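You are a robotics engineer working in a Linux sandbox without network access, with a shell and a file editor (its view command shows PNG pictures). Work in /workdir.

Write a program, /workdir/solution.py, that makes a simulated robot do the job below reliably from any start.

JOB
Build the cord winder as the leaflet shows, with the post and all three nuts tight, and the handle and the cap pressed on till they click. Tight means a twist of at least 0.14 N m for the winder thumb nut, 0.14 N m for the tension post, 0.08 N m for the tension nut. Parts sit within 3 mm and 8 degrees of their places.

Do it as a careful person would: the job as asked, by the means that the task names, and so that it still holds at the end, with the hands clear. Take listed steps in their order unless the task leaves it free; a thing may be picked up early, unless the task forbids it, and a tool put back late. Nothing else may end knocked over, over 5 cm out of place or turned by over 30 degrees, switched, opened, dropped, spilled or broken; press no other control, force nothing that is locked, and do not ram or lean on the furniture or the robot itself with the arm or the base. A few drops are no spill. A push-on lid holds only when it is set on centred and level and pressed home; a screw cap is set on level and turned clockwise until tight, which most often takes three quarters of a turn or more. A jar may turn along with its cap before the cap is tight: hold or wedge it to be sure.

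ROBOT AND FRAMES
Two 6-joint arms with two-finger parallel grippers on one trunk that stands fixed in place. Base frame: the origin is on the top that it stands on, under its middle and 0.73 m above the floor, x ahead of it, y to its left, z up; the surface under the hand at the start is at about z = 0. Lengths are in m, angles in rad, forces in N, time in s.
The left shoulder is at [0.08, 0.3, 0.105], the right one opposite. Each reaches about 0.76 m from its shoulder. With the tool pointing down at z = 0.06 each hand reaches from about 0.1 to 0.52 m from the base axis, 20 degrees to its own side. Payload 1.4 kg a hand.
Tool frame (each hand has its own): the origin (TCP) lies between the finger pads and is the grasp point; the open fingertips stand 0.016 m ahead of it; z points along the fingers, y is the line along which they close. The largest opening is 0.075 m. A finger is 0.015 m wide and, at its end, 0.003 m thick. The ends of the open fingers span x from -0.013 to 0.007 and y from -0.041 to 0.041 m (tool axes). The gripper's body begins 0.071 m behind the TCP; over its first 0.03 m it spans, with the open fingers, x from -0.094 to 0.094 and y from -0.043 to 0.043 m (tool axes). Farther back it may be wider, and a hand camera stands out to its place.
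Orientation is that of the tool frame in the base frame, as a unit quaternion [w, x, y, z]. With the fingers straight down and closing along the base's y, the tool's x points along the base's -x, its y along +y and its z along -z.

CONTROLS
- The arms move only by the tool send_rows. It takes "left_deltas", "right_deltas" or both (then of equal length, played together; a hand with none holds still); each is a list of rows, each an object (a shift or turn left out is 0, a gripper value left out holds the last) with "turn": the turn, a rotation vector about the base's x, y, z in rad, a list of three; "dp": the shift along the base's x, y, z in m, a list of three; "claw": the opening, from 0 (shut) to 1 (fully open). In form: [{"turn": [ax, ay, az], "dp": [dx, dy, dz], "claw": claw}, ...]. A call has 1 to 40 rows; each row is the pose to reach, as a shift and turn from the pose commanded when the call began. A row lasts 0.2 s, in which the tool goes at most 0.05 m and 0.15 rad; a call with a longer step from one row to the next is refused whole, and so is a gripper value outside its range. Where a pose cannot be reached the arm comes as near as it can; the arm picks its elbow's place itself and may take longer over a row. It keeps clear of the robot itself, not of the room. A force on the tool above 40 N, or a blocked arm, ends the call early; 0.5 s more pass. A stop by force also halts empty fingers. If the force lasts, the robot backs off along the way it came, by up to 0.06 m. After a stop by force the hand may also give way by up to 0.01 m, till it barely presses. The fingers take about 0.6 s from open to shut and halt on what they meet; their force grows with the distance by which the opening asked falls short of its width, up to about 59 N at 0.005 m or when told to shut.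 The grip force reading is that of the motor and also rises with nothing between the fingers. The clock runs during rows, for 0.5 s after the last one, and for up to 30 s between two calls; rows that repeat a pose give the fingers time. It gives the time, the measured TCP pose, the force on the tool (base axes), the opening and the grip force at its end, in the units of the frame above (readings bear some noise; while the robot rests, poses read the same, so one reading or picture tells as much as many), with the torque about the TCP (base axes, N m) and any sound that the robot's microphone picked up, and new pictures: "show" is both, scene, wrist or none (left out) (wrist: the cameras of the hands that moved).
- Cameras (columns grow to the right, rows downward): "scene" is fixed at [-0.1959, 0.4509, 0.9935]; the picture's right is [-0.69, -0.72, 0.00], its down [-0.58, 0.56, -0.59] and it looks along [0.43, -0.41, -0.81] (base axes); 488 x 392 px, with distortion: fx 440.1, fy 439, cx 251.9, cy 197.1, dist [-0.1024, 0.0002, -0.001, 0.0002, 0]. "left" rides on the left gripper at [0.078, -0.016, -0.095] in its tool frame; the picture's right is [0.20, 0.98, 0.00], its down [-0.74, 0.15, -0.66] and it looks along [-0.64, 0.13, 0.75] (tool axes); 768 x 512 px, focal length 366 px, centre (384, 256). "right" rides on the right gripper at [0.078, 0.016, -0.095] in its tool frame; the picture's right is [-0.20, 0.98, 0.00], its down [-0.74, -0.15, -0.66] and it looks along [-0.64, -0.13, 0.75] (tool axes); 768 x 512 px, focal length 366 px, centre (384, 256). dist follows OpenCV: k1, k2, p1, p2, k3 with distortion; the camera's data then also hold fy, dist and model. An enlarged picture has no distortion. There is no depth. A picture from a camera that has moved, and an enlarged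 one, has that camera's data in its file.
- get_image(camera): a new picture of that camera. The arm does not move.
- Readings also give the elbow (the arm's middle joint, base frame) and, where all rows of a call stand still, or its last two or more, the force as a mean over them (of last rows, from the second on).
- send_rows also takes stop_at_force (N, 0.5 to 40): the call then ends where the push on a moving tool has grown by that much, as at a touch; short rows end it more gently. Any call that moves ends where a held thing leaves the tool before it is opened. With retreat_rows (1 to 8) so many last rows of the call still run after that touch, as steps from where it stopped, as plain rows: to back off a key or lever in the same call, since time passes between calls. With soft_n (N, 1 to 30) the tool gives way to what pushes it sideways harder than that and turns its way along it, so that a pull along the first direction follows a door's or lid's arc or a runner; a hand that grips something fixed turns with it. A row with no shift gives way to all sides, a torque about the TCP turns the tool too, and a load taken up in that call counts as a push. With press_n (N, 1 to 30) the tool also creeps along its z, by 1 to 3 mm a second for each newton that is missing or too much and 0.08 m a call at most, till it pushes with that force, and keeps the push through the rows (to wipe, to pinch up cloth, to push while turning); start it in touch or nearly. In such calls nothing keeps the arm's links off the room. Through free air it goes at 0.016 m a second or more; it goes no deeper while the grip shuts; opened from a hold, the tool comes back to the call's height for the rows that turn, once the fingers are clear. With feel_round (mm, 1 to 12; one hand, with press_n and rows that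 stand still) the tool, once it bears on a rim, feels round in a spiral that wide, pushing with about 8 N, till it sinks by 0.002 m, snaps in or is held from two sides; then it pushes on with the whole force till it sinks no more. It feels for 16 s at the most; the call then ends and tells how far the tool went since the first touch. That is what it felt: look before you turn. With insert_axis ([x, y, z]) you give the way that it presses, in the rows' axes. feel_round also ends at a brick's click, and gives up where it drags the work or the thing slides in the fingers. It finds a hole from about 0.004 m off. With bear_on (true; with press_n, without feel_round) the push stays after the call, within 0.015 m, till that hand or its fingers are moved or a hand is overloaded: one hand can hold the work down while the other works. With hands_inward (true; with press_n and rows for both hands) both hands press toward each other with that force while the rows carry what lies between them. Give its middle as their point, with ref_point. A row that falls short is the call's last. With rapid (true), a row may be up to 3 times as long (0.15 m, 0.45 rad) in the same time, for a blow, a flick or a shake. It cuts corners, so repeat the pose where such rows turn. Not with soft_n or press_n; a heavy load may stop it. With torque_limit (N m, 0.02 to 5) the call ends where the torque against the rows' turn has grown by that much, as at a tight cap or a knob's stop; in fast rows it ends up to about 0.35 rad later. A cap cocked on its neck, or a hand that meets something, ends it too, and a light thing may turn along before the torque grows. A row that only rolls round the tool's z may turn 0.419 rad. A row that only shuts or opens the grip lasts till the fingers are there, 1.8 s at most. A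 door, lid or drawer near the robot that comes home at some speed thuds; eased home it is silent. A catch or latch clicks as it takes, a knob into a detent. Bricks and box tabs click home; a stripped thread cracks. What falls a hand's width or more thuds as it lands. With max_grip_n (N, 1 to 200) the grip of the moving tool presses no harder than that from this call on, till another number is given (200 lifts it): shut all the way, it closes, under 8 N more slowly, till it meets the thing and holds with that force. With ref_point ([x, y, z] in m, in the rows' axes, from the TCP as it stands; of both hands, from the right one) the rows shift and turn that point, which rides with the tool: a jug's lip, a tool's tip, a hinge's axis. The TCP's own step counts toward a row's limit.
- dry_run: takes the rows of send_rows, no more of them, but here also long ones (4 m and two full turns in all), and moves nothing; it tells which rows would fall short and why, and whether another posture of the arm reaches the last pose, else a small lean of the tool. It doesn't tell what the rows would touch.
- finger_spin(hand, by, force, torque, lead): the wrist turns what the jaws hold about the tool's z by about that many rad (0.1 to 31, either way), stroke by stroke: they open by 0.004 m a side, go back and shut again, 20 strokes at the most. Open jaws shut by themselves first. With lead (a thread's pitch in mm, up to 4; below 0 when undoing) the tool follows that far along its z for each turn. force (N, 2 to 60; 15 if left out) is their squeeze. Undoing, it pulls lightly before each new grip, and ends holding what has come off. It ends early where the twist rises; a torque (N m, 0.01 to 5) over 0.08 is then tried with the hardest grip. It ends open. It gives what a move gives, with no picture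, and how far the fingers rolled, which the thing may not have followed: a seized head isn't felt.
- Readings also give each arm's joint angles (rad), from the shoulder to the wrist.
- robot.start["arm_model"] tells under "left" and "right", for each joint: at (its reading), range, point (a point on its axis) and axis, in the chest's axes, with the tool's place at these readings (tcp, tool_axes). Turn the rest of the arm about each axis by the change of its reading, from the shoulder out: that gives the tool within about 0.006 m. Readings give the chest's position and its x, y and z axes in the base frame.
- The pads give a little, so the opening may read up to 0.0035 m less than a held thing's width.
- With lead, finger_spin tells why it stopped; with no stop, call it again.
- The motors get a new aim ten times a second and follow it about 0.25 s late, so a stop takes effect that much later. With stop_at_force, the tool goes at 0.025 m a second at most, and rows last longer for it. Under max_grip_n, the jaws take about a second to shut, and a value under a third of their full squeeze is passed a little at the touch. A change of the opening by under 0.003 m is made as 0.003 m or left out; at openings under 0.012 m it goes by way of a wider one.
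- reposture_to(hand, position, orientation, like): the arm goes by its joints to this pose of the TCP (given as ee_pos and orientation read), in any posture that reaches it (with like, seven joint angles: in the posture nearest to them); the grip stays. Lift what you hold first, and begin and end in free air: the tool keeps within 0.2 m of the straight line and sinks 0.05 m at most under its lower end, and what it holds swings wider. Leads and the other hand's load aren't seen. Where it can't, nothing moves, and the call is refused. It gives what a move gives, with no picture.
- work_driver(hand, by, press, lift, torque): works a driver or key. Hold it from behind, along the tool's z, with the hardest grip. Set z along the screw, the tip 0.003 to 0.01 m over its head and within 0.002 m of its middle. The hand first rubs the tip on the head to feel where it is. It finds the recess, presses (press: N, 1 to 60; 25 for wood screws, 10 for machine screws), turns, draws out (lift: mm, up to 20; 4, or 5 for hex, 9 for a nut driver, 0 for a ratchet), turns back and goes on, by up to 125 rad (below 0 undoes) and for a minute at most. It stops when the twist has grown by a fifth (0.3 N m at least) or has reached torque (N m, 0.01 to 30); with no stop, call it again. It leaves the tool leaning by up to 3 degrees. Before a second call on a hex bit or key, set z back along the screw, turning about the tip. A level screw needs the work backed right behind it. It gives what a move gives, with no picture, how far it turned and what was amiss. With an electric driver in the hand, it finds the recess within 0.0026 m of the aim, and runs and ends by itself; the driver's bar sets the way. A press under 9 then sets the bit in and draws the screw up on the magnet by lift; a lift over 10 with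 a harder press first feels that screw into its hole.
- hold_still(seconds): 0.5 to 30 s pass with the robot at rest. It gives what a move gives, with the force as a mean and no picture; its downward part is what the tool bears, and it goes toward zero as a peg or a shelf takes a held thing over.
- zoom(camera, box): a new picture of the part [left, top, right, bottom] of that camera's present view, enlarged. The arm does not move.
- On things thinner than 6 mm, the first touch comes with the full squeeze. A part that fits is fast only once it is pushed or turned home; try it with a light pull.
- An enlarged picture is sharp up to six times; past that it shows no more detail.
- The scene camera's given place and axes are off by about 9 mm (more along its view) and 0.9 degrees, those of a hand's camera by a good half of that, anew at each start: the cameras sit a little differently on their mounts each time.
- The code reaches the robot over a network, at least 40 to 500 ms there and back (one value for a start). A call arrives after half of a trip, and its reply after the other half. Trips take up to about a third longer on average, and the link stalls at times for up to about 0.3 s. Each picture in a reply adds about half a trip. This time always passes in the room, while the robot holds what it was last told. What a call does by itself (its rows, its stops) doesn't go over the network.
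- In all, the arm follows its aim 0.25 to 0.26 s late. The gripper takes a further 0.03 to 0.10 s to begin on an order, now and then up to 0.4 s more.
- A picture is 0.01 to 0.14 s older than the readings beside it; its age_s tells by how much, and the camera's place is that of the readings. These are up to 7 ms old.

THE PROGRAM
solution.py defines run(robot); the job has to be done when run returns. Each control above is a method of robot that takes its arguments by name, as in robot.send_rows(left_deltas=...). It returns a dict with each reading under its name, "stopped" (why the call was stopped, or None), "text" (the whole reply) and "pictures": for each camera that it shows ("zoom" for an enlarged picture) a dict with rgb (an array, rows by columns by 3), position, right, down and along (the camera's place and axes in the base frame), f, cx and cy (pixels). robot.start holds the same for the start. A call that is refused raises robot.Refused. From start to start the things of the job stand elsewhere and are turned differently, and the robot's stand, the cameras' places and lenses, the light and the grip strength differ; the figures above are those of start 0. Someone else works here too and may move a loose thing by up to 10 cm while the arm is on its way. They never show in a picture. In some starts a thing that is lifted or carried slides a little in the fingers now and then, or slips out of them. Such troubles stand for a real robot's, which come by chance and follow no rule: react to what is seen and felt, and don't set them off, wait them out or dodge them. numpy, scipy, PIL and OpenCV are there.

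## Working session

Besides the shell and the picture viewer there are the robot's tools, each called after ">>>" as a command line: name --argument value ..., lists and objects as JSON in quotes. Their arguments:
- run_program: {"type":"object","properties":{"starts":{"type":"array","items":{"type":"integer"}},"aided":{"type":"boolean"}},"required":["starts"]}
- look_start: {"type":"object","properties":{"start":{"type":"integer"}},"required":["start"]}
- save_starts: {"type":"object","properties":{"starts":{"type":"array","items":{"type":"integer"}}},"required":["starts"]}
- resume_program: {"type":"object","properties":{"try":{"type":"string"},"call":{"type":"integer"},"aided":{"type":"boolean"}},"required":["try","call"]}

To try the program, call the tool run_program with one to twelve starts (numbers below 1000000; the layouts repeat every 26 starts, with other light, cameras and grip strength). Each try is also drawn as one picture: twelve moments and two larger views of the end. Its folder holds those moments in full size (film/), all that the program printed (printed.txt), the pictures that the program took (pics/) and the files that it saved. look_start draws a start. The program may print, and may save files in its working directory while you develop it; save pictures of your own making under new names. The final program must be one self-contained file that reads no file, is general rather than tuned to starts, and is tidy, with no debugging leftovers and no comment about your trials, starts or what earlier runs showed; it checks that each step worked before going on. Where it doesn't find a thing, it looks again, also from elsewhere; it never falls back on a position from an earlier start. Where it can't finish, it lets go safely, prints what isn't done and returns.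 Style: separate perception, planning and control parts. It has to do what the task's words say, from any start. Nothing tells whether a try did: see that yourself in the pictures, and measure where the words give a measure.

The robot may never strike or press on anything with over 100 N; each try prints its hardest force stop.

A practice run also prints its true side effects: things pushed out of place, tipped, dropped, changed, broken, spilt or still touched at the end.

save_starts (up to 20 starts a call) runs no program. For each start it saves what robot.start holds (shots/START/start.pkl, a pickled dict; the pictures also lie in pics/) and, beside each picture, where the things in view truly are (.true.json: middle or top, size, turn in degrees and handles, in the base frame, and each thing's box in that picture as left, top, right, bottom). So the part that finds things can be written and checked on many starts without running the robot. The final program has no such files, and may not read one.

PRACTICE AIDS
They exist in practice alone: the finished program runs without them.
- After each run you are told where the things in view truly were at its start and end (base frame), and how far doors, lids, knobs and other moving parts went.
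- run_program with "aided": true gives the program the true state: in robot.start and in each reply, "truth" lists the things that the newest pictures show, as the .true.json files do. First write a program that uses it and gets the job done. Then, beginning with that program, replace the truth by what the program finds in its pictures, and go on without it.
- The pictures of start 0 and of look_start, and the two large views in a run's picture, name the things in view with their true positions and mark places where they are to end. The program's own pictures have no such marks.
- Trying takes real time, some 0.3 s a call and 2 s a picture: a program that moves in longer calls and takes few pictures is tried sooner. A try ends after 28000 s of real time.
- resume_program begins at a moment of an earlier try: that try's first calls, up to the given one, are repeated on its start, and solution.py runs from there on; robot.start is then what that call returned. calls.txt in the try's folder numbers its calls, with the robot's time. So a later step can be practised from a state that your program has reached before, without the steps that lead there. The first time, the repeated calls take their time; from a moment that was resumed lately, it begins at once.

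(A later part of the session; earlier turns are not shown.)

```bash
cd /workdir; cat src/k_job.py | head -420
```

```text
# ======================================================================================
# The job
# ======================================================================================

class Step:
    """One part of the leaflet and its place on the plate, or on the crank wheel where x is None (lengths in mm).

    gates: the heights over its place at which it has to find a way in.
    tooth: the turn in degrees by which to feel for teeth at the last gate. keyed: it has to line up with the pinion's flats.
    twist: the torque in N m that makes it tight. snaps: it is pressed on till it clicks.
    end: the height over its place to which the hand leads it before it is fastened or let go."""

    def __init__(self, name, kind, x, z, gates, tooth=0, keyed=False, twist=0.0, snaps=False, flipped=False, end=-3):
        self.name, self.kind, self.on_crank, self.keyed, self.twist, self.snaps = name, kind, x is None, keyed, twist, snaps
        self.place = pose(np.array([PIN_X if x is None else x, 0, z]) * MM) @ (kind.flip if flipped else np.eye(4))
        self.gates, self.tooth, self.fastens, self.end = np.array(gates) * MM, tooth * DEG, bool(twist or snaps), end * MM


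STEPS = [Step("reel pinion", PINION, REEL_X, 16, [80.4, 71.5]),
         Step("idler gear", IDLER, IDLER_X, 16, [26.4, 19.5, 9.4], tooth=4),
         Step("crank wheel", CRANK, CRANK_X, 16, [48, 39.5, 9.4], tooth=3),
         Step("crank handle", HANDLE, None, 38, [24], snaps=True, end=5),
         Step("idler cap", CAP, IDLER_X, 36.8, [6.2], snaps=True),
         Step("thumb nut on the crank wheel", THUMB_NUT, CRANK_X, 55, [9.8], twist=0.14, end=2),
         Step("drive flange", DRIVE_FLANGE, REEL_X, 29.5, [66.9, 56.5], keyed=True, end=7),
         Step("reel core", CORE, REEL_X, 35.3, [61.1, 5.6]),
         Step("top flange", TOP_FLANGE, REEL_X, 73, [23.4, 13, 5.7]),
         Step("thumb nut on the reel", THUMB_NUT, REEL_X, 87, [10.2], twist=0.14, end=2),
         Step("tension post", POST, POST_X, 5.9, [8.4], twist=0.14, end=1),
         Step("lower tension disc", DISC, POST_X, 46.7, [25.6], end=1.5),
         Step("upper tension disc", DISC, POST_X, 51.4, [24.6], flipped=True, end=1.5),
         Step("tension spring", SPRING, POST_X, 52.4, [23.6], end=1),
         Step("cord guide", GUIDE, SLOT_X, 2, [12]),
         Step("tension nut", TENSION_NUT, POST_X, 66, [11.1], twist=0.08, end=3)]


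class Handling:
    """Finds loose parts and gets them into a hand in the right way."""

    def __init__(self, rig, survey):
        self.rig, self.room, self.survey = rig, rig.room, survey
        self.misses, self.efforts, self.failures = [], collections.Counter(), collections.Counter()

    def rooms(self, part):
        return {arm.model: self.rig.room_of(arm).without(part) for arm in self.rig.arms.values()}

    def leeway(self, part):
        """The room that the fingers need beside a part; it grows while attempts to take the part fail."""
        return 1.5 * MM * min(self.failures[part], 3)

    def takings(self, part, awkward=False):
        grasps = grasps_of(part, ground_of(part, self.room.things), awkward)
        found = [taking for arm, room in self.rooms(part).items() for taking in takings_of(arm, room, part, grasps, self.leeway(part))]
        for missed in (hand for hand in self.misses if np.linalg.norm(hand[:3, 3] - part.middle) < part.mesh.size + 15 * MM):
            for taking in found:
                taking.cost += 4 * np.exp(5 * (np.trace(missed[:3, :3].T @ (part.pose @ taking.grasp.hand)[:3, :3]) - 3))
        return sorted(found, key=lambda taking: taking.cost)

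    def take(self, part, taking):
        """Take a part; a way of taking it that fails is avoided afterwards."""
        self.misses.append(part.pose @ taking.grasp.hand)
        self.failures[part] += 1
        hold = Hold.take(self.rig, part, taking)
        self.misses.pop()
        self.failures[part] = self.efforts[part] = 0
        return hold

    def spots(self, part):
        ground = np.argwhere(grown(self.survey.tabletop, -12)) * SEARCH_GRID.pitch + SEARCH_GRID.corner
        return free_spots(self.room.without(part), ground, list(self.rooms(part)), part)

    def find(self, kind, upright=1.0):
        """A loose part of a kind, freshly looked at; one with its z as upright as given is preferred."""
        for _ in range(5):
            if kind in self.survey.missing() and (kind is DISC or not self.survey.loose(kind)):
                self.survey.search([kind], self.survey.last_known.get(kind))
            parts = self.survey.loose(kind)
            if not parts:
                break
            part = min(parts, key=lambda part: -part.pose[2, 2] * upright)
            self.efforts[part] += 1
            if self.efforts[part] == 5:
                self.survey.question(part)
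            elif self.survey.inspect(part):
                return part
        raise Trouble(f"the {kind.name} cannot be found")

    def plan(self, part, goal_for):
        """The cost of getting a part to a goal, the first taking, and the layover to which that leads, if any."""
        plans = []
        for awkward in (False, True):
            plans.append(plan_fetching(self.rooms(part), part, self.takings(part, awkward), goal_for, self.spots(part)))
            if plans[-1][1]:
                break
        return plans[-1]

    def fetch(self, step, goal_for):
        """Take the step's part so that it can be brought to its goal, first turning it or making room if need be."""
        for _ in range(8):
            part = self.find(step.kind, step.place[2, 2])
            cost, taking, layover = self.plan(part, goal_for)
            DEV.say(' plan %.1f' % cost, taking and (taking.arm.side, round(taking.grasp.lean / DEG)), 'layover' if layover else '')  #DEV
            if taking is None:
                self.make_room(part, goal_for)
                continue
            hold = self.take(part, taking)
            if layover is None:
                return hold
            hold.set_down(layover.goal_for(hold.grasp))
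        raise Trouble(f"the {step.kind.name} cannot be brought the right way up")

    def make_room(self, part, goal_for):
        """Make a part easier to take, by moving a neighbour aside or by sliding the part itself."""
        neighbours = sorted((other for other in self.survey.loose() if other is not part and other.kind is not DISC),
                            key=lambda other: np.linalg.norm(other.middle - part.middle) - other.mesh.size)[:4]
        if self.clear_for(lambda: self.plan(part, goal_for)[1], neighbours):
            return
        for suffices in (True, False):
            if self.shove(part, suffices) or self.clear_for(functools.partial(self.plan_shove, part, suffices), neighbours):
                return
        if not self.failures.pop(part, 0):
            raise Trouble(f"the {part.kind.name} cannot be taken as it lies")

    def clear_for(self, planner, neighbours):
        """Move one of some parts aside if the planner then finds a plan. Tells whether one was moved."""
        things = self.room.things
        for group in [[other] for other in neighbours] + [neighbours]:
            self.room.things = [thing for thing in things if thing not in group]
            helps = planner()
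            self.room.things = things
            if helps and (any(self.set_aside(other) for other in group) or any(self.shove(other, False) for other in group)):
                return True
        return False

    def set_aside(self, part):
        """Move a part to a roomy place. Tells whether that could be done, or the part has gone by itself."""
        if not self.survey.inspect(part):
            return True
        layover = Layover(part, self.spots(part))
        for awkward in (False, True):
            taking = plan_transfer(self.rooms(part), self.takings(part, awkward), layover.goal_for)[1]
            if taking:
                DEV.say(' aside', part.kind.name, taking.arm.side, round(taking.grasp.lean / DEG))  #DEV
                hold = self.take(part, taking)
                hold.set_down(layover.goal_for(hold.grasp))
                return True
        return False

    def plan_shove(self, part, suffices):
        """The taking behind a part and a way to slide it to a handier place, or None; suffices: it can be taken there."""
        rooms, ground = self.rooms(part), ground_of(part, self.room.things)
        if holders_near(self.room.things, part.kind, part.middle, 7 * MM):
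            return None
        grasps = grasps_of(part, ground)
        for way in ways_to_ease(self.room.without(part), list(rooms), part):
            moved = Thing(part.mesh, shifted(part.pose, way), part.kind)
            if suffices and sum(len(takings_of(arm, room, moved, grasps, self.leeway(part))) for arm, room in rooms.items()) < 3:
                continue
            shoves = [shove_along(arm, Room([*room.things, part]), part, ground, way) for arm, room in rooms.items()]
            if any(shoves) and self.survey.tabletop[SEARCH_GRID.index(moved.middle)]:
                return min(filter(None, shoves), key=lambda taking: taking.cost), way
        return None

    def shove(self, part, suffices):
        """Slide a part to a handier place. Tells whether there was a way to."""
        plan = self.plan_shove(part, suffices)
        if plan:
            DEV.say(' shove', part.kind.name, plan[0].arm.side, plan[1] * 1e3, 180 - tilt_of(part.pose @ plan[0].grasp.hand) / DEG)  #DEV
            Hold.shove(self.rig, part, *plan)
        return plan is not None

    def put_away(self, hold):
        """Leave a part that is in a hand at a roomy place, or else where it was taken."""
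        lying = Thing(hold.part.mesh, hold.kind.flip, hold.kind)
        goal = Layover(lying, self.spots(hold.part)).goal_for(hold.grasp)
        hold.set_down(Goal(np.concatenate([goal.poses, hold.origin[None]]), np.r_[goal.costs, 20], goal.lift))


class Job:
    """Builds the winder step by step."""

    def __init__(self, robot):
        self.rig = Rig(robot)
        self.room, self.survey, self.handling = self.rig.room, None, None
        self.placed, self.fastened, self.done = {}, set(), []
        self.key_offsets = itertools.cycle(np.array([0, 30, 10, 40, -10, 20]) * DEG)

    def take_stock(self):
        """Find everything."""
        if self.survey is None:
            self.survey = Survey(self.rig, *self.rig.get_bearings())
            self.handling = Handling(self.rig, self.survey)
            for board in self.room.of_shape(BOARD):
                self.rig.calibrate(self.rig.nearest(board.middle), BOARD, 4)
        self.survey.search(KIT)
        self.room.put(LOW_THINGS)
        DEV.surveyed(self)  #DEV
        return True

    def persist(self, action, tries):
        """Repeat an action till it tells that it is done, recovering from troubles. Tells whether it came to that."""
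        for _ in range(tries):
            try:
                self.recover()
                if action():
                    return True
            except Trouble as trouble:
                print("Trying again, as", trouble)
                self.rig.troubled = True
        return False

    def recover(self):
        """After a trouble, get the working hand empty and clear, and each arm's command known."""
        hold, arm = self.rig.hold, self.rig.working
        if hold and hold.part in self.survey.mounted:
            hold.let_go(30 * MM)
        elif hold and hold.is_held():
            hold.arm.withdraw(20 * MM)
            self.handling.put_away(hold)
        elif hold:
            hold.part.pose, self.rig.hold = hold.pose, None
            self.survey.forget(hold.part)
        if self.rig.troubled and arm:
            arm.relax()
            arm.set_gap(min(arm.gap + 8 * MM * (arm.gap < self.rig.NARROW or arm.squeezing), FULL_OPENING))
            arm.withdraw(30 * MM)
        self.rig.troubled = False
        for arm in self.rig.arms.values():
            if arm.adrift:
                self.rig.use(arm)
                self.rig.park(arm)

    def clear_plate(self):
        """Move one loose part off the plate. Tells whether none is left that could be moved."""
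        self.survey.track_down()
        plate = Room(self.room.of_shape(PLATE))
        for part in self.survey.loose():
            over = apply(part.pose, part.kind.skin[:, :3]) * [1, 1, 0] + 5 * MM * EZ
            if plate.gaps(over, 0.0, 10 * MM).min() < -4 * MM and self.handling.set_aside(part):
                return False
        return True

    def build(self):
        for step in STEPS:
            DEV.step(self, step)  #DEV
            self.persist(self.clear_plate, 8)
            if not self.persist(functools.partial(self.advance, step), 12):
                return
            self.done.append(step)

    def finish(self):
        """Let go, park the arms and tell what is not done."""
        self.persist(lambda: self.rig.working is None or self.rig.park(self.rig.working) is None, 4)
        left = [step.name for step in STEPS if step not in self.done]
        print("Not done: " + ", ".join(left) if left else "The cord winder is built.")

    def built_in(self, kind):
        return next(part for part in self.placed.values() if part.kind is kind)

    def seat_of(self, step):
        return (self.built_in(CRANK).pose if step.on_crank else self.rig.calibration.plate) @ step.place

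    def goal_of(self, step, grasp):
        """The ways to put a step's part, so held, in its place; one to be pressed or screwed is best held from above."""
        kind = step.kind
        turns = np.pi + np.arange(-75, 76, 7.5) * DEG if kind is CRANK else np.array([0, np.pi]) if kind is GUIDE else full_circle(24)
        costs = 3 * np.abs(turns - np.pi) * (kind is CRANK) + 2.0 * (step.fastens and grasp.lean > 10 * DEG)
        seat = self.seat_of(step) @ (kind.flip if kind.reversible and grasp.lean > 90 * DEG else np.eye(4))
        return Goal(spun(seat, turns), costs if grasp.width > Grasp.THIN else np.inf, step.gates[0] + 10 * MM)

    def mount(self, step, part):
        """Take a part to be on the step's spindle. Gives the part."""
        self.placed[step] = part
        self.survey.mounted.add(part)
        self.fastened.discard(step)
        return part

    def advance(self, step):
        """Bring a step's part one stage on: onto its spindle, down to its seat, or fast. Tells whether it is built in."""
        if step not in self.placed and self.survey.lost_near(step.kind, self.seat_of(step)[:3, 3]):
            self.room.things.append(self.mount(step, Thing(step.kind.mesh, self.seat_of(step), step.kind)))
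        height = self.check(step) if step in self.placed else None
        if height is not None and height < 2.5 * MM and (step in self.fastened or not step.fastens):
            return True
        hold, seat = self.put_on(step) if height is None else self.retake(step, height)
        for gate in step.gates[1:]:
            if height is None or gate < height + 3 * MM:
                seat = hold.lead_through(seat, gate, step.tooth * (gate == step.gates[-1]))
            if seat is None:
                raise Trouble(f"the {step.name} does not go down")
        if step.keyed:
            flats = azimuth(self.built_in(PINION).pose[:3, 0]) + next(self.key_offsets)
            hold.line_up(shifted(seat, step.end * EZ), flats, step.kind.period)
            DEV.keyed(hold, flats)  #DEV
        elif height is not None or step.gates[-1] - 7 * MM > step.end:
            hold.glide(shifted(seat, step.end * EZ), 5 * MM)
        left = hold.pose
        if step.fastens and hold.grasp.lean < 12 * DEG:
            if hold.press_home() if step.snaps else Screwing(hold, seat, step.twist).run():
                self.fastened.add(step)
            left = seat
        hold.let_go(max(30 * MM, step.gates[0] - 12 * MM), left)
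        return False

    def sight_seat(self, step, arm, view, load=()):
        """The motion that takes a step's seat from where it is thought to be to where a view shows it."""
        shift, before = self.rig.misplacement(view, load), self.seat_of(step)
        if step.on_crank or step.keyed and load:
            wheel = self.built_in(CRANK if step.on_crank else PINION)
            picture = arm.enlarged(view, wheel.middle, wheel.mesh.size + 10 * MM)
            fit = fit_seated(view, picture, wheel.kind, shift @ wheel.pose, [*self.room.without(wheel).things, *load])
            DEV.say('  wheel', fit.support, fit.visible, difference(view.camera @ fit.pose, shift @ wheel.pose) * DEV.U6)  #DEV
            if fit.support > 0.35:
                seen = view.camera @ fit.pose
                wheel.pose = upright(*wheel.pose[:3, 3], azimuth((inv(shift) @ seen)[:3, 0]))
                if step.on_crank:
                    return shifted(shift, (apply(seen, step.place[:3, 3]) - apply(shift, before[:3, 3])) * [1, 1, 0])
        return shift

    def put_on(self, step):
        """Fetch the step's part and lead it past its first gate. Gives the hold and the seat as the hand finds it."""
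        hold = self.handling.fetch(step, functools.partial(self.goal_of, step))
        self.rig.listen()
        for _ in range(4):
            goal = self.goal_of(step, hold.grasp)
            turn = inv(self.seat_of(step)) @ hold.carry_over(goal)
            view, planned = hold.look(), self.seat_of(step) @ turn
            seat = self.sight_seat(step, hold.arm, view, [Thing(hold.part.mesh, hold.pose, hold.kind)]) @ planned
            DEV.hover(hold, seat, planned)  #DEV
            if tilt_of(hold.pose @ inv(seat)) > 8 * DEG:
                continue
            if step.kind is POST:
                hold.gauge(view, shifted(seat, (PLATE_TOP * MM - step.place[2, 3]) * EZ + 9 * MM * self.rig.calibration.plate[:3, 0]))
            found = hold.lead_through(seat, step.gates[0])
            if found is not None and not (step.kind.tips and hold.has_tipped()):
                self.mount(step, hold.part)
                return hold, found
            hold.arm.withdraw(goal.lift - hold.height_over(seat))
        raise Trouble(f"the {step.name} does not go on")

    def retake(self, step, height):
        """Grip a part that is on its spindle at a height over its seat; a part to be fastened is gripped from above."""
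        part = self.placed[step]
        ground = part.kind.bottom(part.pose) - 5 * MM * (part.kind is DISC)
        grasps = [grasp for grasp in grasps_of(part, ground) if grasp.lean < 10 * DEG or not step.fastens]
        takings = [taking for arm, room in self.handling.rooms(part).items() for taking in takings_of(arm, room, part, grasps)]
        if not takings:
            raise Trouble(f"the {step.name} cannot be gripped where it is")
        taking = min(takings, key=lambda taking: taking.cost + 3 * taking.grasp.lean + strains_at([taking.arm], part.middle[None]).item())
        arm = self.rig.arms[taking.arm.side]
        part.pose = self.sight_seat(step, arm, Hold.hover(self.rig, arm, part, taking)) @ part.pose
        Hold.come_down(arm, part, taking.grasp)
        return Hold.close(self.rig, arm, part, taking.grasp), shifted(part.pose, -height * EZ)

    def check(self, step):
        """How high over its seat a placed part is seen to be; None if it is not there after all."""
        part, avoid, best = self.placed[step], [], None
        rises = np.unique(np.round(np.r_[0, 4 * MM, 8 * MM, step.gates[1:], step.gates[0] - 4 * MM], 3))
        for attempt in range(3):
            arm = self.rig.working
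            near = arm and not attempt and np.linalg.norm(arm.hand[:3, 3] - part.middle) < 0.13
            arm, view = (arm, self.rig.look(arm)) if near else self.rig.look_at(part.middle, part.mesh.size, avoid)
            avoid.append(unit(view.camera[:3, 3] - part.middle))
            seat = self.seat_of(step)
            seat = turned(seat, (azimuth(part.pose[:3, 0]) - azimuth(seat[:3, 0])) * EZ)
            shown = self.sight_seat(step, arm, view) @ seat
            picture = arm.enlarged(view, part.middle, part.mesh.size + 12 * MM + 0.5 * rises[-1])
            others = self.room.without(part).things
            fit = fit_seated(view, picture, step.kind, shown, others, rises)
            seen = Thing(part.mesh, view.camera @ fit.pose, part.kind)
            miss = difference(seen.pose, shown)
            DEV.checked(view, step, fit, miss, shown)  #DEV
            if fit.visible > 0.25 and np.linalg.norm(miss[:2]) < 3.5 * MM and Scan(view).has_colour(seen, others):
                best = max(best or (0,), (fit.support, miss[2], miss[5]))
                if fit.support > 0.4 and miss[2] < 2.5 * MM or fit.support > 0.5 and step.fastens and step not in self.fastened:
                    break
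        if best is None or best[0] < 0.3:
            self.survey.forget(self.placed.pop(step))
            return None
        _, height, turn = best
        seat = self.seat_of(step)
        seat = turned(seat, (azimuth(part.pose[:3, 0]) - azimuth(seat[:3, 0]) + turn * (not step.keyed)) * EZ)
        part.pose = shifted(seat, height * (height > 2.5 * MM) * EZ)
        return height


def run(robot):
    job = Job(robot)
    DEV.job = job  #DEV
    if job.persist(job.take_stock, 5):
        job.build()
    job.finish()
```

```bash
cd /workdir; cat src/i_rig.py src/i_survey.py
```

```text
# ======================================================================================
# Control: getting about and looking
# ======================================================================================

class Rig:
    """Both arms in the room. One of them works at a time, while the other is parked."""

    NARROW = 15 * MM
    # Joint angles of the right arm, mirrored for the left one.
    PARKED = np.array([0, -0.45, 0.4, -0.1, 0, 0])
    FIRST_VIEWS = np.array([[0.3, -0.2, -0.1, -0.1, 0.6, -1.9], [0.75, -0.55, 0.45, -0.1, 0, 0],
                            [1.05, -0.4, 0.2, -0.15, -0.6, 1.9], [0.55, -0.35, 0.1, -0.15, -0.8, 1.9]])

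    def __init__(self, robot):
        self.calibration = Calibration(robot.start)
        self.arms = {side: Arm(robot, model) for side, model in self.calibration.arms.items()}
        self.room = Room([Thing(POLE, np.eye(4))] + [Thing(SHOULDER, upright(*arm.kinematics.origin[:2])) for arm in self.arms.values()])
        self.postures = {side: random_postures(arm.model) for side, arm in self.arms.items()}
        self.working, self.hold, self.troubled, self.last_view = None, None, False, {}

    @staticmethod
    def sided(arm, q):
        return q * (1 if arm.side == "right" else np.array([-1, 1, 1, 1, -1, -1]))

    def other(self, arm):
        return self.arms["left" if arm.side == "right" else "right"]

    def nearest(self, point):
        return min(self.arms.values(), key=lambda arm: np.linalg.norm(arm.kinematics.origin - point))

    def room_of(self, arm):
        """The room with the other arm parked in it."""
        return Room([*self.room.things, Thing(FOLDED_ARM, upright(*self.other(arm).kinematics.origin[:2]))])

    def body(self, arm, gap=0.0, load=None, without=()):
        return Body(arm.model, self.room_of(arm).without(*without), max(gap, arm.gap), load)

    def use(self, arm):
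        if self.working not in (None, arm):
            self.park(self.working)
        self.working = arm

    def park(self, arm):
        """Fold an arm up; if it is adrift, the robot makes the last of that move by itself."""
        self.travel(arm, self.sided(arm, self.PARKED + [0.2 * arm.adrift, 0, 0, -0.1 * arm.adrift, 0, 0]))
        if arm.adrift:
            arm.reposture(self.PARKED)
        self.working = None

    def travel(self, arm, q, gap=None, load=None, without=()):
        """Go to joint angles by a free route, setting the fingers to a gap on the way."""
        route = self.body(arm, gap or 0.0, load, without).route(arm.q, q)
        if route is None:
            raise Trouble(f"there is no free way for the {arm.side} arm")
        arm.move(route, claw=gap)

    def look(self, arm):
        self.last_view[arm.side] = view = arm.view()
        DEV.view(self, view)  #DEV
        return view

    def listen(self):
        for arm in self.arms.values():
            arm.heard = ""

    def clicked(self):
        """Whether something has clicked since the robot began to listen."""
        return any(word in arm.heard for arm in self.arms.values() for word in ("snap", "click"))

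    def first_views(self, arm, yaw):
        """Look over the middle of the table from near the shoulder, turned by a yaw."""
        views = []
        self.use(arm)
        for q, gap in zip(self.sided(arm, self.FIRST_VIEWS + [yaw, 0, 0, 0, 0, 0]), (30 * MM, self.NARROW, FULL_OPENING, self.NARROW)):
            route = first_reachable(self.body(arm, gap), arm.q, q[None])
            if route:
                arm.move(route, claw=gap)
                views.append(self.look(arm))
        return views

    def get_bearings(self):
        """Find the plate, the leaflet, the board and the arms' errors. Gives the leaflet's stand and the views taken."""
        views, stand = [], None
        for arm in self.arms.values():
            own = []
            for yaw in (0, 0.3, -0.3, 0.6):
                own += self.first_views(arm, yaw)
                arm.model.mount, support = fit_mount(own[-4:]) if own else (arm.model.mount, 0.0)
                waiting = own if support > 0.35 else []
                for _ in range(2):
                    waiting = [view for view in waiting if not sight_mark(self.calibration, view, PLATE)]
                if stand is None and own:
                    stand = find_leaflet(views + own)
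                    if stand is not None:
                        self.put_leaflet(stand)
                        self.room.put(TALL_THINGS, stand)
                        self.room.put(LOW_THINGS, np.eye(4))
                if support > 0.35 and stand is not None and self.calibration.plate is not None:
                    break
            else:
                raise Trouble(f"the {arm.side} camera does not show its fingers, the plate and the leaflet")
            self.room.put(PLATE, self.calibration.plate)
            views += own + self.calibrate(arm, PLATE, 6)
        self.calibration.anchor()
        stand = next(T for T in (find_leaflet(views[::2]), stand) if T is not None)
        self.put_leaflet(stand)
        self.room.put(PLATE, self.calibration.plate)
        self.room.put(TALL_THINGS)
        return stand, views

    def put_leaflet(self, stand):
        self.room.put(LEAFLET, stand @ LEAFLET_FACE)
        self.room.put(BEHIND_LEAFLET, stand)

    def calibrate(self, arm, mark, count):
        """Look at the plate or the board from the postures that tell most about the arm."""
        postures, views = self.postures[arm.side], []
        low, high = mark.vertices.min(0), mark.vertices.max(0)
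        outline = apply(self.calibration.place(mark), lattice(*np.linspace(0.93 * low[:2], 0.93 * high[:2], 4).T, [BOARD_TOP * MM]))
        quality = sharpness(self.last_view[arm.side], postures, outline)
        worth = np.sqrt(np.minimum(quality, 1.3).mean(1)) * ((quality > 0).mean(1) > 0.7)
        choice = np.argsort(-worth * np.random.default_rng(2).uniform(0.7, 1, len(worth)))[:min(300, (worth > 0).sum())]
        self.use(arm)
        choice = choice[self.body(arm).clearance(postures[choice]) > Body.MARGIN + 4 * MM][:80]
        for _ in range(min(count, len(choice))):
            choice = np.array(sorted(choice, key=lambda i: -worth[i] * self.calibration.gain(arm.side, postures[i], mark)))
            route = first_reachable(self.body(arm), arm.q, postures[choice])
            if route is None:
                break
            arm.move(route)
            choice = choice[np.abs(postures[choice] - route[-1]).max(1) > 0.01]
            views.append(self.look(arm))
            self.sight_marks(views[-1])
        return views

    def look_at(self, point, radius, avoid=(), axis=None):
        """Bring a camera near a point, looking from none of the directions to avoid. Gives its arm and the view."""
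        def remoteness(arm):
            distance = np.linalg.norm((arm.kinematics.origin - point)[:2])
            return max(distance, 0.45) - 0.01 * (arm is self.working) + 0.001 * distance

        for arm in sorted(self.arms.values(), key=remoteness):
            body = self.body(arm, self.NARROW)
            route = first_reachable(body, arm.q, viewing_postures(body, arm.q, point, radius, avoid, axis))
            if route:
                self.use(arm)
                arm.move(route, claw=self.NARROW)
                return arm, self.look(arm)
        raise OutOfSight("no camera can be brought near enough")

    def sight_marks(self, view):
        """Improve the calibration with what a view shows of the plate and the board."""
        for mark in (PLATE, BOARD)[:len(self.calibration.marks)]:
            sight_mark(self.calibration, view, mark, [thing for thing in self.room.things if thing.kind])
            self.room.put(mark, self.calibration.place(mark))

    def height_doubt(self, view, point):
        """How far off the view may be in the height of a point."""
        up = view.camera[2, :3]
        return 1.5 * np.sqrt(up @ self.calibration.doubt(view, point)[:3, :3] @ up) + 0.5 * MM

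    def misplacement(self, view, load=()):
        """The motion that takes things on the plate from where they are to where this view shows them."""
        plate, back = self.calibration.plate, inv(view.camera)
        near = [thing for thing in (*self.room.things, *load) if thing.kind and np.linalg.norm(thing.middle - plate[:3, 3]) < 0.22]
        fit = fit_in_view(view, PLATE, plate, 9 * self.calibration.doubt(view, plate[:3, 3]), (7, 5, 3, 2, 2),
                          others=[(thing.mesh, back @ thing.pose) for thing in near], count=1000)
        if fit.support < 0.4:
            return np.eye(4)
        self.calibration.add(view, fit, PLATE)
        return view.camera @ fit.pose @ inv(plate)


class Survey:
    """Keeps the things in the room in step with what the cameras show, and searches for missing parts."""

    POINTS = lattice(np.arange(-0.15, 0.85, 0.03), np.arange(-0.9, 0.8, 0.03), [5 * MM])

    def __init__(self, rig, stand, views):
        self.rig, self.room, self.stand = rig, rig.room, stand
        self.bare = self.tabletop = np.zeros(SEARCH_GRID.shape, bool)
        self.mounted, self.riddles, self.last_known, self.just_gone, self.doubted = set(), [], {}, set(), None
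        for view in views:
            self.chart(Scan(view))
        self.seek_board(views)

    def loose(self, kind=None):
        """The parts that are not on the plate's spindles, or those of one kind."""
        return [thing for thing in self.room.things if thing.kind and kind in (None, thing.kind) and thing not in self.mounted]

    def missing(self):
        known = [thing.kind for thing in self.room.things if thing is not self.doubted]
        return {kind for kind in KIT if known.count(kind) < KIT.count(kind)}

    def forget(self, part):
        self.last_known[part.kind] = part.middle
        self.just_gone.add(part.kind)
        self.mounted.discard(part)
        if part in self.room.things:
            self.room.things.remove(part)

    def lost_near(self, kind, point):
        """Whether a part of a kind is missing that was last known to be over a point."""
        return kind in self.missing() and kind in self.last_known and np.linalg.norm((self.last_known[kind] - point)[:2]) < 15 * MM

    def seek_board(self, views):
        place = None if self.room.of_shape(BOARD) else find_board(views)
        if place is not None:
            self.room.put(BOARD, place)
            self.rig.calibration.guess(BOARD, place)

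    def chart(self, scan):
        """Note where the table is bare, and from that how far it reaches and where the cones stand."""
        near = SEARCH_GRID.distance_to(scan.view.camera[:3, 3]) < 1.6 * scan.view.camera[2, 3]
        self.bare = self.bare | grown(scan.view.from_above(scan.table.astype(np.float32), SEARCH_GRID) > 0.9, -1) & near
        if grown(self.bare, -2).any():
            self.tabletop = tabletop_of(self.bare)
            self.room.put(CONE, *possible_cones(self.stand, grown(self.bare, 1), self.tabletop))

    def notice(self, arm, view):
        """Forget the parts that a view shows to be gone, and find those that are missing. Gives the scan."""
        self.seek_board([view])
        self.rig.sight_marks(view)
        scan = Scan(view)
        self.chart(scan)
        for part in self.loose():
            if scan.lacks(part, self.rig.room_of(arm).without(part).things):
                DEV.say('  gone', part.kind.name, part.middle * 1e3)  #DEV
                self.forget(part)
        if self.missing():
            scan.compare(self.rig.room_of(arm).things, self.tabletop)
        blobs = blobs_of(scan.strange)
        while blobs and self.missing():
            blob = blobs.pop(0) & scan.strange
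            part = self.identify(arm, scan, blob)
            if part:
                self.admit(part)
                scan.explain(part)
                blobs[:0] = blobs_of(grown(grown(blob & scan.strange, -2), 2))
        return scan

    def identify(self, arm, scan, blob):
        """The part that a patch of a view shows, or None; a patch that may be a missing part is kept as a riddle."""
        view, leads = scan.view, scan.leads(blob)
        wanted = {kind: point for kind, point in leads.items() if kind in self.missing() and self.may_hold_part(point[None])[0]}
        if not wanted:
            return None
        point = np.mean(list(leads.values()), axis=0)
        direction = unit(view.camera[:3, 3] - point)
        if scan.distance(point) < 0.5 and direction[2] > 0.45:
            radius = max(np.linalg.norm(at - point) + 1.3 * kind.mesh.size for kind, at in leads.items()) + 10 * MM
            picture = arm.enlarged(view, point, radius)
            whole = not (grown(blob, 3) & scan.hand).any() and view.picture.contains(view.pixels(point), 30)
            for guesses, choice in [(resting_guesses, leads), (leaning_guesses, wanted)][:1 + whole]:
                for part, support in likely_parts(view, picture, choice, self.room.things, guesses):
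                    DEV.found(scan, part, guesses, self.is_new(part))  #DEV
                    if scan.bears_out(part, support) and self.is_new(part):
                        return part
        DEV.say('  riddle', point * 1e3, [k.name.split()[-1] for k in wanted], int(blob.sum() / (scan.scale(point) * MM) ** 2))  #DEV
        self.riddles.append((point, set(wanted), direction))
        return None

    def is_new(self, part):
        """Whether a part is neither known already nor stuck in something else."""
        others = Room(thing for thing in self.room.things if thing.kind or thing.mesh in (POLE, SHOULDER))
        known = any(np.linalg.norm(other.middle - part.middle) < 0.9 * part.mesh.size for other in self.loose(part.kind))
        return not known and not others.fills(part)

    def admit(self, part):
        """Take in a part that has been found; smaller ones that would be stuck in it were mistaken."""
        for other in self.loose():
            if other.mesh.size < part.mesh.size and Room([part]).fills(other):
                self.forget(other)
        self.room.things.append(part)

    def may_hold_part(self, points):
        """Which of the points lie on the open table and within reach."""
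        reach = np.min([np.linalg.norm(points - arm.kinematics.origin, axis=1) for arm in self.rig.arms.values()], 0)
        tall = Room(self.room.of_shape(SHOULDER, POLE, LEAFLET, BEHIND_LEAFLET))
        return (reach < 0.8) & (tall.gaps(points, 0.0, MM) > 0) & grown(self.tabletop, 20)[SEARCH_GRID.index(points)]

    def outlooks(self, arm):
        """High postures over the table, and how well each of them shows each of the survey's points."""
        q = self.rig.postures[arm.side][:3000]
        hands = arm.model.hand(q)[:, :3, 3]
        q = q[self.tabletop[SEARCH_GRID.index(hands)] & (hands[:, 2] > 0.11)]
        shown = [np.clip(sharpness(self.rig.last_view[arm.side], batch, self.POINTS) * 4 - 2.7, 0, 1).astype(np.float16)
                 for batch in np.array_split(q, 30)]
        return q, np.vstack(shown)

    def interest(self, near):
        """How likely a missing part is at each of the survey's points."""
        cells = SEARCH_GRID.index(self.POINTS)
        likely = np.where(self.tabletop[cells], np.where(grown(self.bare, -1)[cells], 0.15, 1.0), 0.3)
        if near is not None:
            likely = 0.01 * likely + 2 * np.exp(-(np.linalg.norm((self.POINTS - near)[:, :2], axis=1) / 0.11) ** 2)
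        return self.may_hold_part(self.POINTS) * likely

    def look_about(self, outlooks, interest):
        """Take the view that shows most of what is of interest, and lose interest in what it showed."""
        gains = {arm: shown.astype(np.float32) @ interest * (1.3 if arm is self.rig.working else 1) for arm, (_, shown) in outlooks.items()}
        for arm in sorted(gains, key=lambda arm: -gains[arm].max(initial=0)):
            q, shown = outlooks[arm]
            route = first_reachable(self.rig.body(arm, Rig.NARROW), arm.q, q[np.argsort(-gains[arm])[:400]])
            if route:
                self.rig.use(arm)
                arm.move(route, claw=Rig.NARROW)
                scan = self.notice(arm, self.rig.look(arm))
                plain = scan.view.from_above(np.float32(~scan.hidden(self.rig.room_of(arm).things)), SEARCH_GRID)
                interest *= 1 - shown[np.abs(q - route[-1]).sum(1).argmin()] * (0.3 + 0.6 * plain[SEARCH_GRID.index(self.POINTS)])
                return

    def solve_riddle(self, kinds, visited):
        """Look closely at the patch that was most often taken for one of the kinds. Tells whether there was one."""
        def beside(point, riddles):
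            return [riddle for riddle in riddles if np.linalg.norm((riddle[0] - point)[:2]) < 25 * MM]

        riddles = [riddle for riddle in self.riddles if riddle[1] & kinds and len(beside(riddle[0], visited)) < 2
                   and not any(part.kind in riddle[1] and np.linalg.norm(part.middle - riddle[0]) < part.mesh.size for part in self.loose())]
        if not riddles:
            return False
        point = max(riddles, key=lambda riddle: min(len(beside(riddle[0], riddles)), 4) - 5 * len(beside(riddle[0], visited)))[0]
        self.riddles = [riddle for riddle in self.riddles if np.linalg.norm((riddle[0] - point)[:2]) >= 25 * MM]
        avoid = [direction for _, _, direction in beside(point, visited)]
        try:
            arm, view = self.rig.look_at(point, 45 * MM, avoid)
        except OutOfSight:
            return False
        visited.append((point, kinds, unit(view.camera[:3, 3] - point)))
        self.notice(arm, view)
        return True

    def search(self, kinds, near=None, views=30):
        """Look about till none of the kinds is missing, beginning near a point if one is given."""
        outlooks = {arm: self.outlooks(arm) for arm in self.rig.arms.values()}
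        interest, visited = self.interest(near), []
        for count in range(views):
            wanted = set(kinds) & self.missing()
            if not wanted:
                break
            DEV.say(' search', count, [k.name.split()[-1] for k in wanted], 'interest %.1f' % interest.sum())  #DEV
            if count < (6 if near is None else 0) or count % 3 == 2 or not self.solve_riddle(wanted, visited):
                self.look_about(outlooks, interest)

    def track_down(self):
        """Search near where they were for the parts that have lately gone."""
        while self.just_gone:
            kind = self.just_gone.pop()
            if kind in self.missing():
                self.search([kind], self.last_known[kind], 9)

    def question(self, part):
        """Search for one more part of the same kind; if there is one, the first was mistaken."""
        self.doubted = part
        try:
            self.search([part.kind], views=14)
        finally:
            self.doubted = None
        if sum(thing.kind is part.kind for thing in self.room.things) > KIT.count(part.kind):
            self.forget(part)

    def inspect(self, part):
        """Look closely at a loose part to learn just how it lies. Tells whether it is there."""
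        kind, poll, avoid = part.kind, Poll(part.kind), []
        for _ in range(4):
            lying = kind.blind and abs(part.pose[2, 2]) < 0.5
            try:
                arm, view = self.rig.look_at(part.middle, part.mesh.size, avoid, part.pose[:3, 2] if lying else None)
            except OutOfSight:
                break
            avoid.append(unit(view.camera[:3, 3] - part.middle))
            self.notice(arm, view)
            if part not in self.room.things:
                return False
            picture, others = arm.enlarged(view, part.middle, part.mesh.size + 16 * MM), self.room.without(part).things
            fits = search_part(view, picture, kind, part.middle, 16 * MM, others)
            if not fits or fits[0].support < 0.45 or at_rest(view, kind, view.camera @ fits[0].pose, others) is None:
                fits += search_part(view, picture, kind, part.middle, 12 * MM, others, leaning_guesses)
            fits = sorted((fit for fit in fits if fit.visible > 0.5), key=lambda fit: -fit.evidence)
            unsure = fits and kind.blind and abs(bore_contrast(picture, kind, fits[0].pose)[1]) < 0.3
            poll.add(view, fits, 0.1 if unsure else 1.0)
            DEV.inspected(view, part, fits, poll)  #DEV
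            if poll.votes:
                part.pose, lead = poll.result()
                if lead > 0.12:
                    return True
        if sum(weight for _, weight in poll.votes) < 0.15:
            self.forget(part)
        return part in self.room.things
```

```bash
cd /workdir; cat src/j_skills.py
```

```text
# ======================================================================================
# Control: taking, leaving and fitting parts
# ======================================================================================

class Hold:
    """A part in a hand."""

    def __init__(self, rig, arm, part, grasp):
        self.rig, self.arm, self.part, self.kind, self.grasp = rig, arm, part, part.kind, grasp
        self.origin, rig.hold = part.pose, self
        rig.room.things.remove(part)

    @classmethod
    def take(cls, rig, part, taking):
        """Grip a loose part and lift it."""
        arm = cls.reach_for(rig, part, taking)
        hold = cls.close(rig, arm, part, taking.grasp)
        arm.withdraw(Taking.LIFT, Taking.DRAW)
        return hold

    @classmethod
    def shove(cls, rig, part, taking, way):
        """Slide a loose part along a way with the shut fingers."""
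        arm = cls.reach_for(rig, part, taking)
        arm.glide(shifted(part.pose @ taking.grasp.hand, 1.1 * way), 4 * MM)
        part.pose = shifted(part.pose, way)
        arm.glide(shifted(arm.hand, 4 * MM * (EZ - unit(way))))
        arm.withdraw(Taking.LIFT, Taking.DRAW)

    @classmethod
    def reach_for(cls, rig, part, taking):
        """Go over a loose part, look at it once more and come down, feeling for the ground if it is near. Gives the arm."""
        arm, grasp, others = rig.arms[taking.arm.side], taking.grasp, rig.room.without(part).things
        below = room_below(part, grasp, taking.gap, ground_of(part, others))
        view = cls.hover(rig, arm, part, taking)
        rig.sight_marks(view)
        picture = arm.enlarged(view, part.middle, part.mesh.size + 14 * MM)
        fit = refit_part(view, picture, part, 13 * MM, others, rig.height_doubt(view, part.middle))
        DEV.note('refit', view, part=part, fit=fit)  #DEV
        if fit.support < 0.3:
            raise Trouble(f"the {part.kind.name} is not where it was")
        part.pose = view.camera @ fit.pose
        cls.come_down(arm, part, grasp)
        sunk = arm.touch_down(part.pose @ grasp.hand, Grasp.PAD, below, 9 * MM) if below < 4.5 * MM else None
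        DEV.say('  touch below %.1f' % (below * 1e3), sunk and sunk * 1e3, arm.force)  #DEV
        if sunk is not None:
            if sunk < below - 7 * MM:
                raise Trouble(f"the fingers met something over the {part.kind.name}")
            aside = (with_depth_mended(view, part, below - sunk, MM) - part.pose)[:2, 3]
            part.pose = shifted(part.pose, [*aside, below - sunk])
            arm.glide(shifted(part.pose @ grasp.hand, -min(below, 0.7 * MM) * EZ))
        return arm

    @staticmethod
    def hover(rig, arm, part, taking):
        rig.use(arm)
        rig.travel(arm, arm.model.solve(backed_off(part.pose @ taking.grasp.hand, Taking.LIFT, Taking.DRAW)), taking.gap)
        return rig.look(arm)

    @staticmethod
    def come_down(arm, part, grasp):
        goal = part.pose @ grasp.hand
        arm.glide(backed_off(goal, Taking.LIFT + 2 * MM), 10 * MM)
        arm.trim(Grasp.PAD, apply(goal, Grasp.PAD), 1.5 * MM, 2)
        arm.glide(goal, 7 * MM)
        if (apply(arm.hand, Grasp.PAD) - apply(goal, Grasp.PAD))[2] > 7 * MM:
            raise Trouble(f"the fingers met something over the {part.kind.name}")

    @classmethod
    def close(cls, rig, arm, part, grasp):
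        miss = arm.settle(part.pose @ grasp.hand, Grasp.PAD)
        arm.grip(part.kind.squeeze)
        DEV.say('  closed gap %.1f of %.1f' % (arm.gap * 1e3, grasp.width * 1e3), miss * 1e3, arm.force)  #DEV
        if not -4.5 * MM < arm.gap - grasp.width < 2.5 * MM:
            raise Trouble(f"the fingers did not close on the {part.kind.name}")
        return cls(rig, arm, part, grasp.closed(inv(part.pose) @ arm.hand))

    @property
    def pose(self):
        return self.arm.hand @ inv(self.grasp.hand)

    @property
    def foot(self):
        """The middle of the part's lower end, in the hand's frame."""
        return apply(inv(self.grasp.hand), self.kind.height * EZ * (self.pose[2, 2] < 0))

    def is_held(self):
        return self.arm.gap > max(self.grasp.width - 9 * MM, 0.25 * self.grasp.width)

    def look(self):
        """Find how the part sits between the fingers. Gives the view."""
        if not self.is_held():
            raise Trouble(f"the {self.kind.name} has slipped out")
        view = self.rig.look(self.arm)
        picture = self.arm.enlarged(view, apply(self.pose, self.part.mesh.centre), self.part.mesh.size + 6 * MM)
        fit = fit_load(view, picture, self.kind, self.grasp.hand)
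        DEV.say('  load sup %.2f' % fit.support, difference(self.arm.model.mount @ fit.pose, inv(self.grasp.hand)) * DEV.U6)  #DEV
        DEV.note('load', view, part=self.part, fit=fit, hand=self.grasp.hand)  #DEV
        if fit.support > 0.25:
            self.grasp = Grasp(self.kind, inv(self.arm.model.mount @ fit.pose), self.grasp.width)
        return view

    def carry_over(self, goal):
        """Carry the part to the lift above the best pose of a goal. Gives that pose."""
        cost, T = goal.best(self.arm.model, self.rig.room_of(self.arm), self.grasp)
        if cost == np.inf:
            cost, T = goal.best(self.arm.model, self.rig.room_of(self.arm), self.grasp, -3 * MM)
        if cost == np.inf:
            raise Trouble(f"the {self.kind.name} cannot be left as it is held")
        self.rig.travel(self.arm, self.arm.model.solve(shifted(T, goal.lift * EZ) @ self.grasp.hand), load=self.grasp.load)
        return T

    def glide(self, T, pace=15 * MM):
        self.arm.glide(T @ self.grasp.hand, pace)

    def release(self):
        self.arm.relax()
        self.arm.set_gap(min(self.grasp.width + Grasp.ROOM_TO_LEAVE + MM, FULL_OPENING))

    def let_go(self, lift, T=None):
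        """Leave the part, which then is at the pose T if that is known better than the hand tells."""
        self.part.pose = self.pose if T is None else T
        self.release()
        self.rig.hold = None
        self.rig.room.things.append(self.part)
        self.arm.withdraw(lift)

    def set_down(self, goal):
        T = self.carry_over(goal)
        self.look()
        self.glide(shifted(T, 6 * MM * EZ))
        self.arm.touch_down(T @ self.grasp.hand, self.foot, -MM, 7 * MM)
        self.let_go(goal.lift, self.kind.grounded(self.pose, self.kind.bottom(T)))

    def gauge(self, view, T):
        """Correct how deep the part is thought to sit in the hand, by standing it where its pose is known to be T."""
        self.glide(shifted(T, 7 * MM * EZ), 8 * MM)
        sunk = self.arm.touch_down(T @ self.grasp.hand, self.foot, 0.0, 6 * MM)
        DEV.say('  gauge', sunk and sunk * 1e3)  #DEV
        if sunk is not None and abs(sunk) < 6 * MM:
            sight = apply(self.pose, self.part.mesh.centre) - apply(self.arm.hand, view.arm.mount[:3, 3])
            self.grasp.hand = inv(shifted(self.pose, sight * sunk / min(sight[2], -0.05))) @ self.arm.hand
        self.glide(shifted(T, 4 * MM * EZ))

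    def has_tipped(self):
        """Whether a new look shows that the part has turned between the fingers."""
        before = self.grasp.hand[2, :3]
        self.look()
        return angle_between(before, self.grasp.hand[2, :3]) > 9 * DEG

    def height_over(self, T):
        """How high the part's foot is over where it would be in the pose T."""
        return (apply(self.arm.hand, self.foot) - apply(T @ self.grasp.hand, self.foot))[2]

    def poise(self, T):
        """Bring the part down to a pose in free air, its foot truly over its place. Gives how far the arm droops."""
        droop = 0.0
        if not -1.2 * MM < self.height_over(T) < 3 * MM:
            self.glide(shifted(T, 3 * MM * EZ), 8 * MM)
            droop = np.clip(3 * MM - self.height_over(T), -MM, 6 * MM)
            self.glide(shifted(T, droop * EZ), 3 * MM)
        self.arm.trim(self.foot, apply(T @ self.grasp.hand, self.foot), 0.5 * MM, 4)
        return droop

    def can_be_at(self, T):
        """Whether the hand can hold the part in a pose, with room to spare for the joints."""
        body = self.rig.body(self.arm)
        q = self.arm.model.solve(np.array([shifted(T, rise * EZ) for rise in (0, 6 * MM)]) @ self.grasp.hand)
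        return body.reaches(q).all() and body.clearance(q).min() > -MM

    def line_up(self, T, wanted, period):
        """Turn the part at the pose T till it points in a wanted direction, give or take whole periods."""
        least = wrap((wanted - azimuth(T[:3, 0])) * 2 * np.pi / period) * period / (2 * np.pi)
        goal = next((each for each in spun(T, np.array([least, least - np.sign(least) * period])) if self.can_be_at(each)), T)
        for each in (T, goal):
            self.glide(shifted(each, 4 * MM * EZ), 8 * MM)
        self.poise(goal)

    def lead_through(self, seat, gate, tooth=0.0):
        """Lower the part past a height over its seat at which it may catch. Gives the seat as turned, or None."""
        random = np.random.default_rng(round(self.arm.reply["clock"]))
        for attempt in range(10 if tooth else 6):
            aim = turned(seat, tooth * ((attempt + 1) // 2) * (-1) ** attempt * EZ)
            if attempt > 1 and not tooth:
                aim = shifted(aim, heading(random.uniform(0, 2 * np.pi)) * 0.35 * MM * attempt)
            if attempt and tooth and not self.can_be_at(shifted(aim, gate * EZ)):
                continue
            droop = self.poise(shifted(aim, (gate + 2.5 * MM) * EZ))
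            e0 = apply(self.arm.hand, self.foot) - apply(aim @ self.grasp.hand, self.foot)  #DEV
            self.glide(shifted(aim, (gate + min(droop, 2 * MM) - 7 * MM) * EZ), 2.5 * MM)
            DEV.gate(self, gate, attempt, e0, apply(self.arm.hand, self.foot) - apply(aim @ self.grasp.hand, self.foot), droop)  #DEV
            if self.height_over(aim) < gate - 2.8 * MM:
                return aim
            if self.kind.tips and self.has_tipped():
                break
        return None

    def press_home(self):
        """Press down ever harder till the part clicks. Tells whether it did."""
        arm = self.arm
        arm.grip(200)
        for force in (8, 15, 22, 28, 34, 40, 45):
            if self.rig.clicked() or arm.force[2] > 32:
                break
            arm.exert(self.pose[:3, 3], -force * EZ)
            DEV.say('  press', force, arm.force, self.pose[2, 3] * 1e3, arm.heard)  #DEV
        return self.rig.clicked()


class Screwing:
    """Turns a part that sits on its thread home, stroke by stroke, and tightens it."""

    def __init__(self, hold, seat, twist):
        self.hold, self.arm, self.axis, self.twist = hold, hold.arm, seat[:3, 3], twist
        self.body = hold.rig.body(hold.arm, hold.grasp.width + Grasp.ROOM_TO_LEAVE + MM)
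        self.squeeze = 80 * twist + 4

    def arc_of(self, hand):
        return arc_nearest(screwing_arcs(self.body, hand, self.axis, MM))

    def run(self):
        """Tells whether the part has become tight."""
        arm, kind = self.arm, self.hold.kind
        self.start_thread()
        hand = turned(arm.hand, swing_between(arm.hand[:3, 2], -EZ))
        hand[:3, 3] = self.axis + (kind.waists[0, 1] + 2 * MM + FINGER_TIP[0, 2]) * EZ
        arc = self.arc_of(hand)
        if arc is None:
            raise Trouble(f"there is no room to turn the {kind.name}")
        self.hold.release()
        at, turned_by = np.clip(0, *arc), 0.0
        arm.glide(turned(hand, at * EZ))
        DEV.say('  arc', np.array(arc) / DEG)  #DEV
        while turned_by < 16 * 2 * np.pi:
            arm.circle(hand, self.axis, at, arc[1])
            arm.grip(self.squeeze)
            if not self.hold.is_held():
                raise Trouble(f"the {kind.name} is not on its thread")
            stiff = self.stroke(hand, arc[1], arc[0])
            turned_by += arc[1] - arc[0]
            self.hold.release()
            at = self.angle_of(hand, arc[0])
            if stiff or turned_by > 7 * 2 * np.pi:
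                start = min(arc[0] + 100 * DEG, arc[1])
                arm.circle(hand, self.axis, at, start)
                if self.tighten(hand, start, arc[0]):
                    return True
                self.hold.release()
                at = self.angle_of(hand, start)
        return False

    def angle_of(self, hand, near):
        """By how much the hand is turned from a pose."""
        return near + wrap(azimuth(self.arm.hand[:3, 0]) - azimuth(hand[:3, 0]) - near)

    def start_thread(self):
        """Press lightly while turning the part back and then forward, without letting go of it."""
        hand = shifted(self.arm.hand, (self.axis - self.hold.pose[:3, 3]) * [1, 1, 0])
        arc = self.arc_of(hand)
        if arc and arc[0] <= 0 <= arc[1]:
            self.arm.grip(self.squeeze)
            self.stroke(hand, 0, arc[1], 2.5)
            self.stroke(hand, arc[1], arc[0], 2.5)

    def stroke(self, hand, start, end, force=1.5):
        """Turn with a light grip, in which a seated part slips. Tells whether the part resisted."""
        try:
            self.arm.circle(hand, self.axis, start, end, force)
        except Trouble:
            DEV.say('  stroke stopped', self.arm.reply['stopped'])  #DEV
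            if np.linalg.norm(self.arm.force) > 20:
                raise
            return True
        DEV.stroke(self, hand, end)  #DEV
        return self.arm.twist > 0.07 + 0.35 * self.twist

    def tighten(self, hand, start, end):
        """Turn by small steps with the hardest grip. Tells whether the twist rose well over what makes the part tight."""
        arm, enough, twists = self.arm, 0.11 + 1.8 * self.twist, [0.0]
        arm.grip(200)
        for angle in np.arange(start - 4 * DEG, end, -4 * DEG):
            arm.follow(arm.model.solve(turned(hand, angle * EZ)[None]))
            twists.append(arm.twist)
            DEV.twisted(self, hand, angle)  #DEV
            if twists[-1] > enough or len(twists) > 8 and max(twists) < 0.14:
                break
        return max(twists) > 0.85 * enough
```

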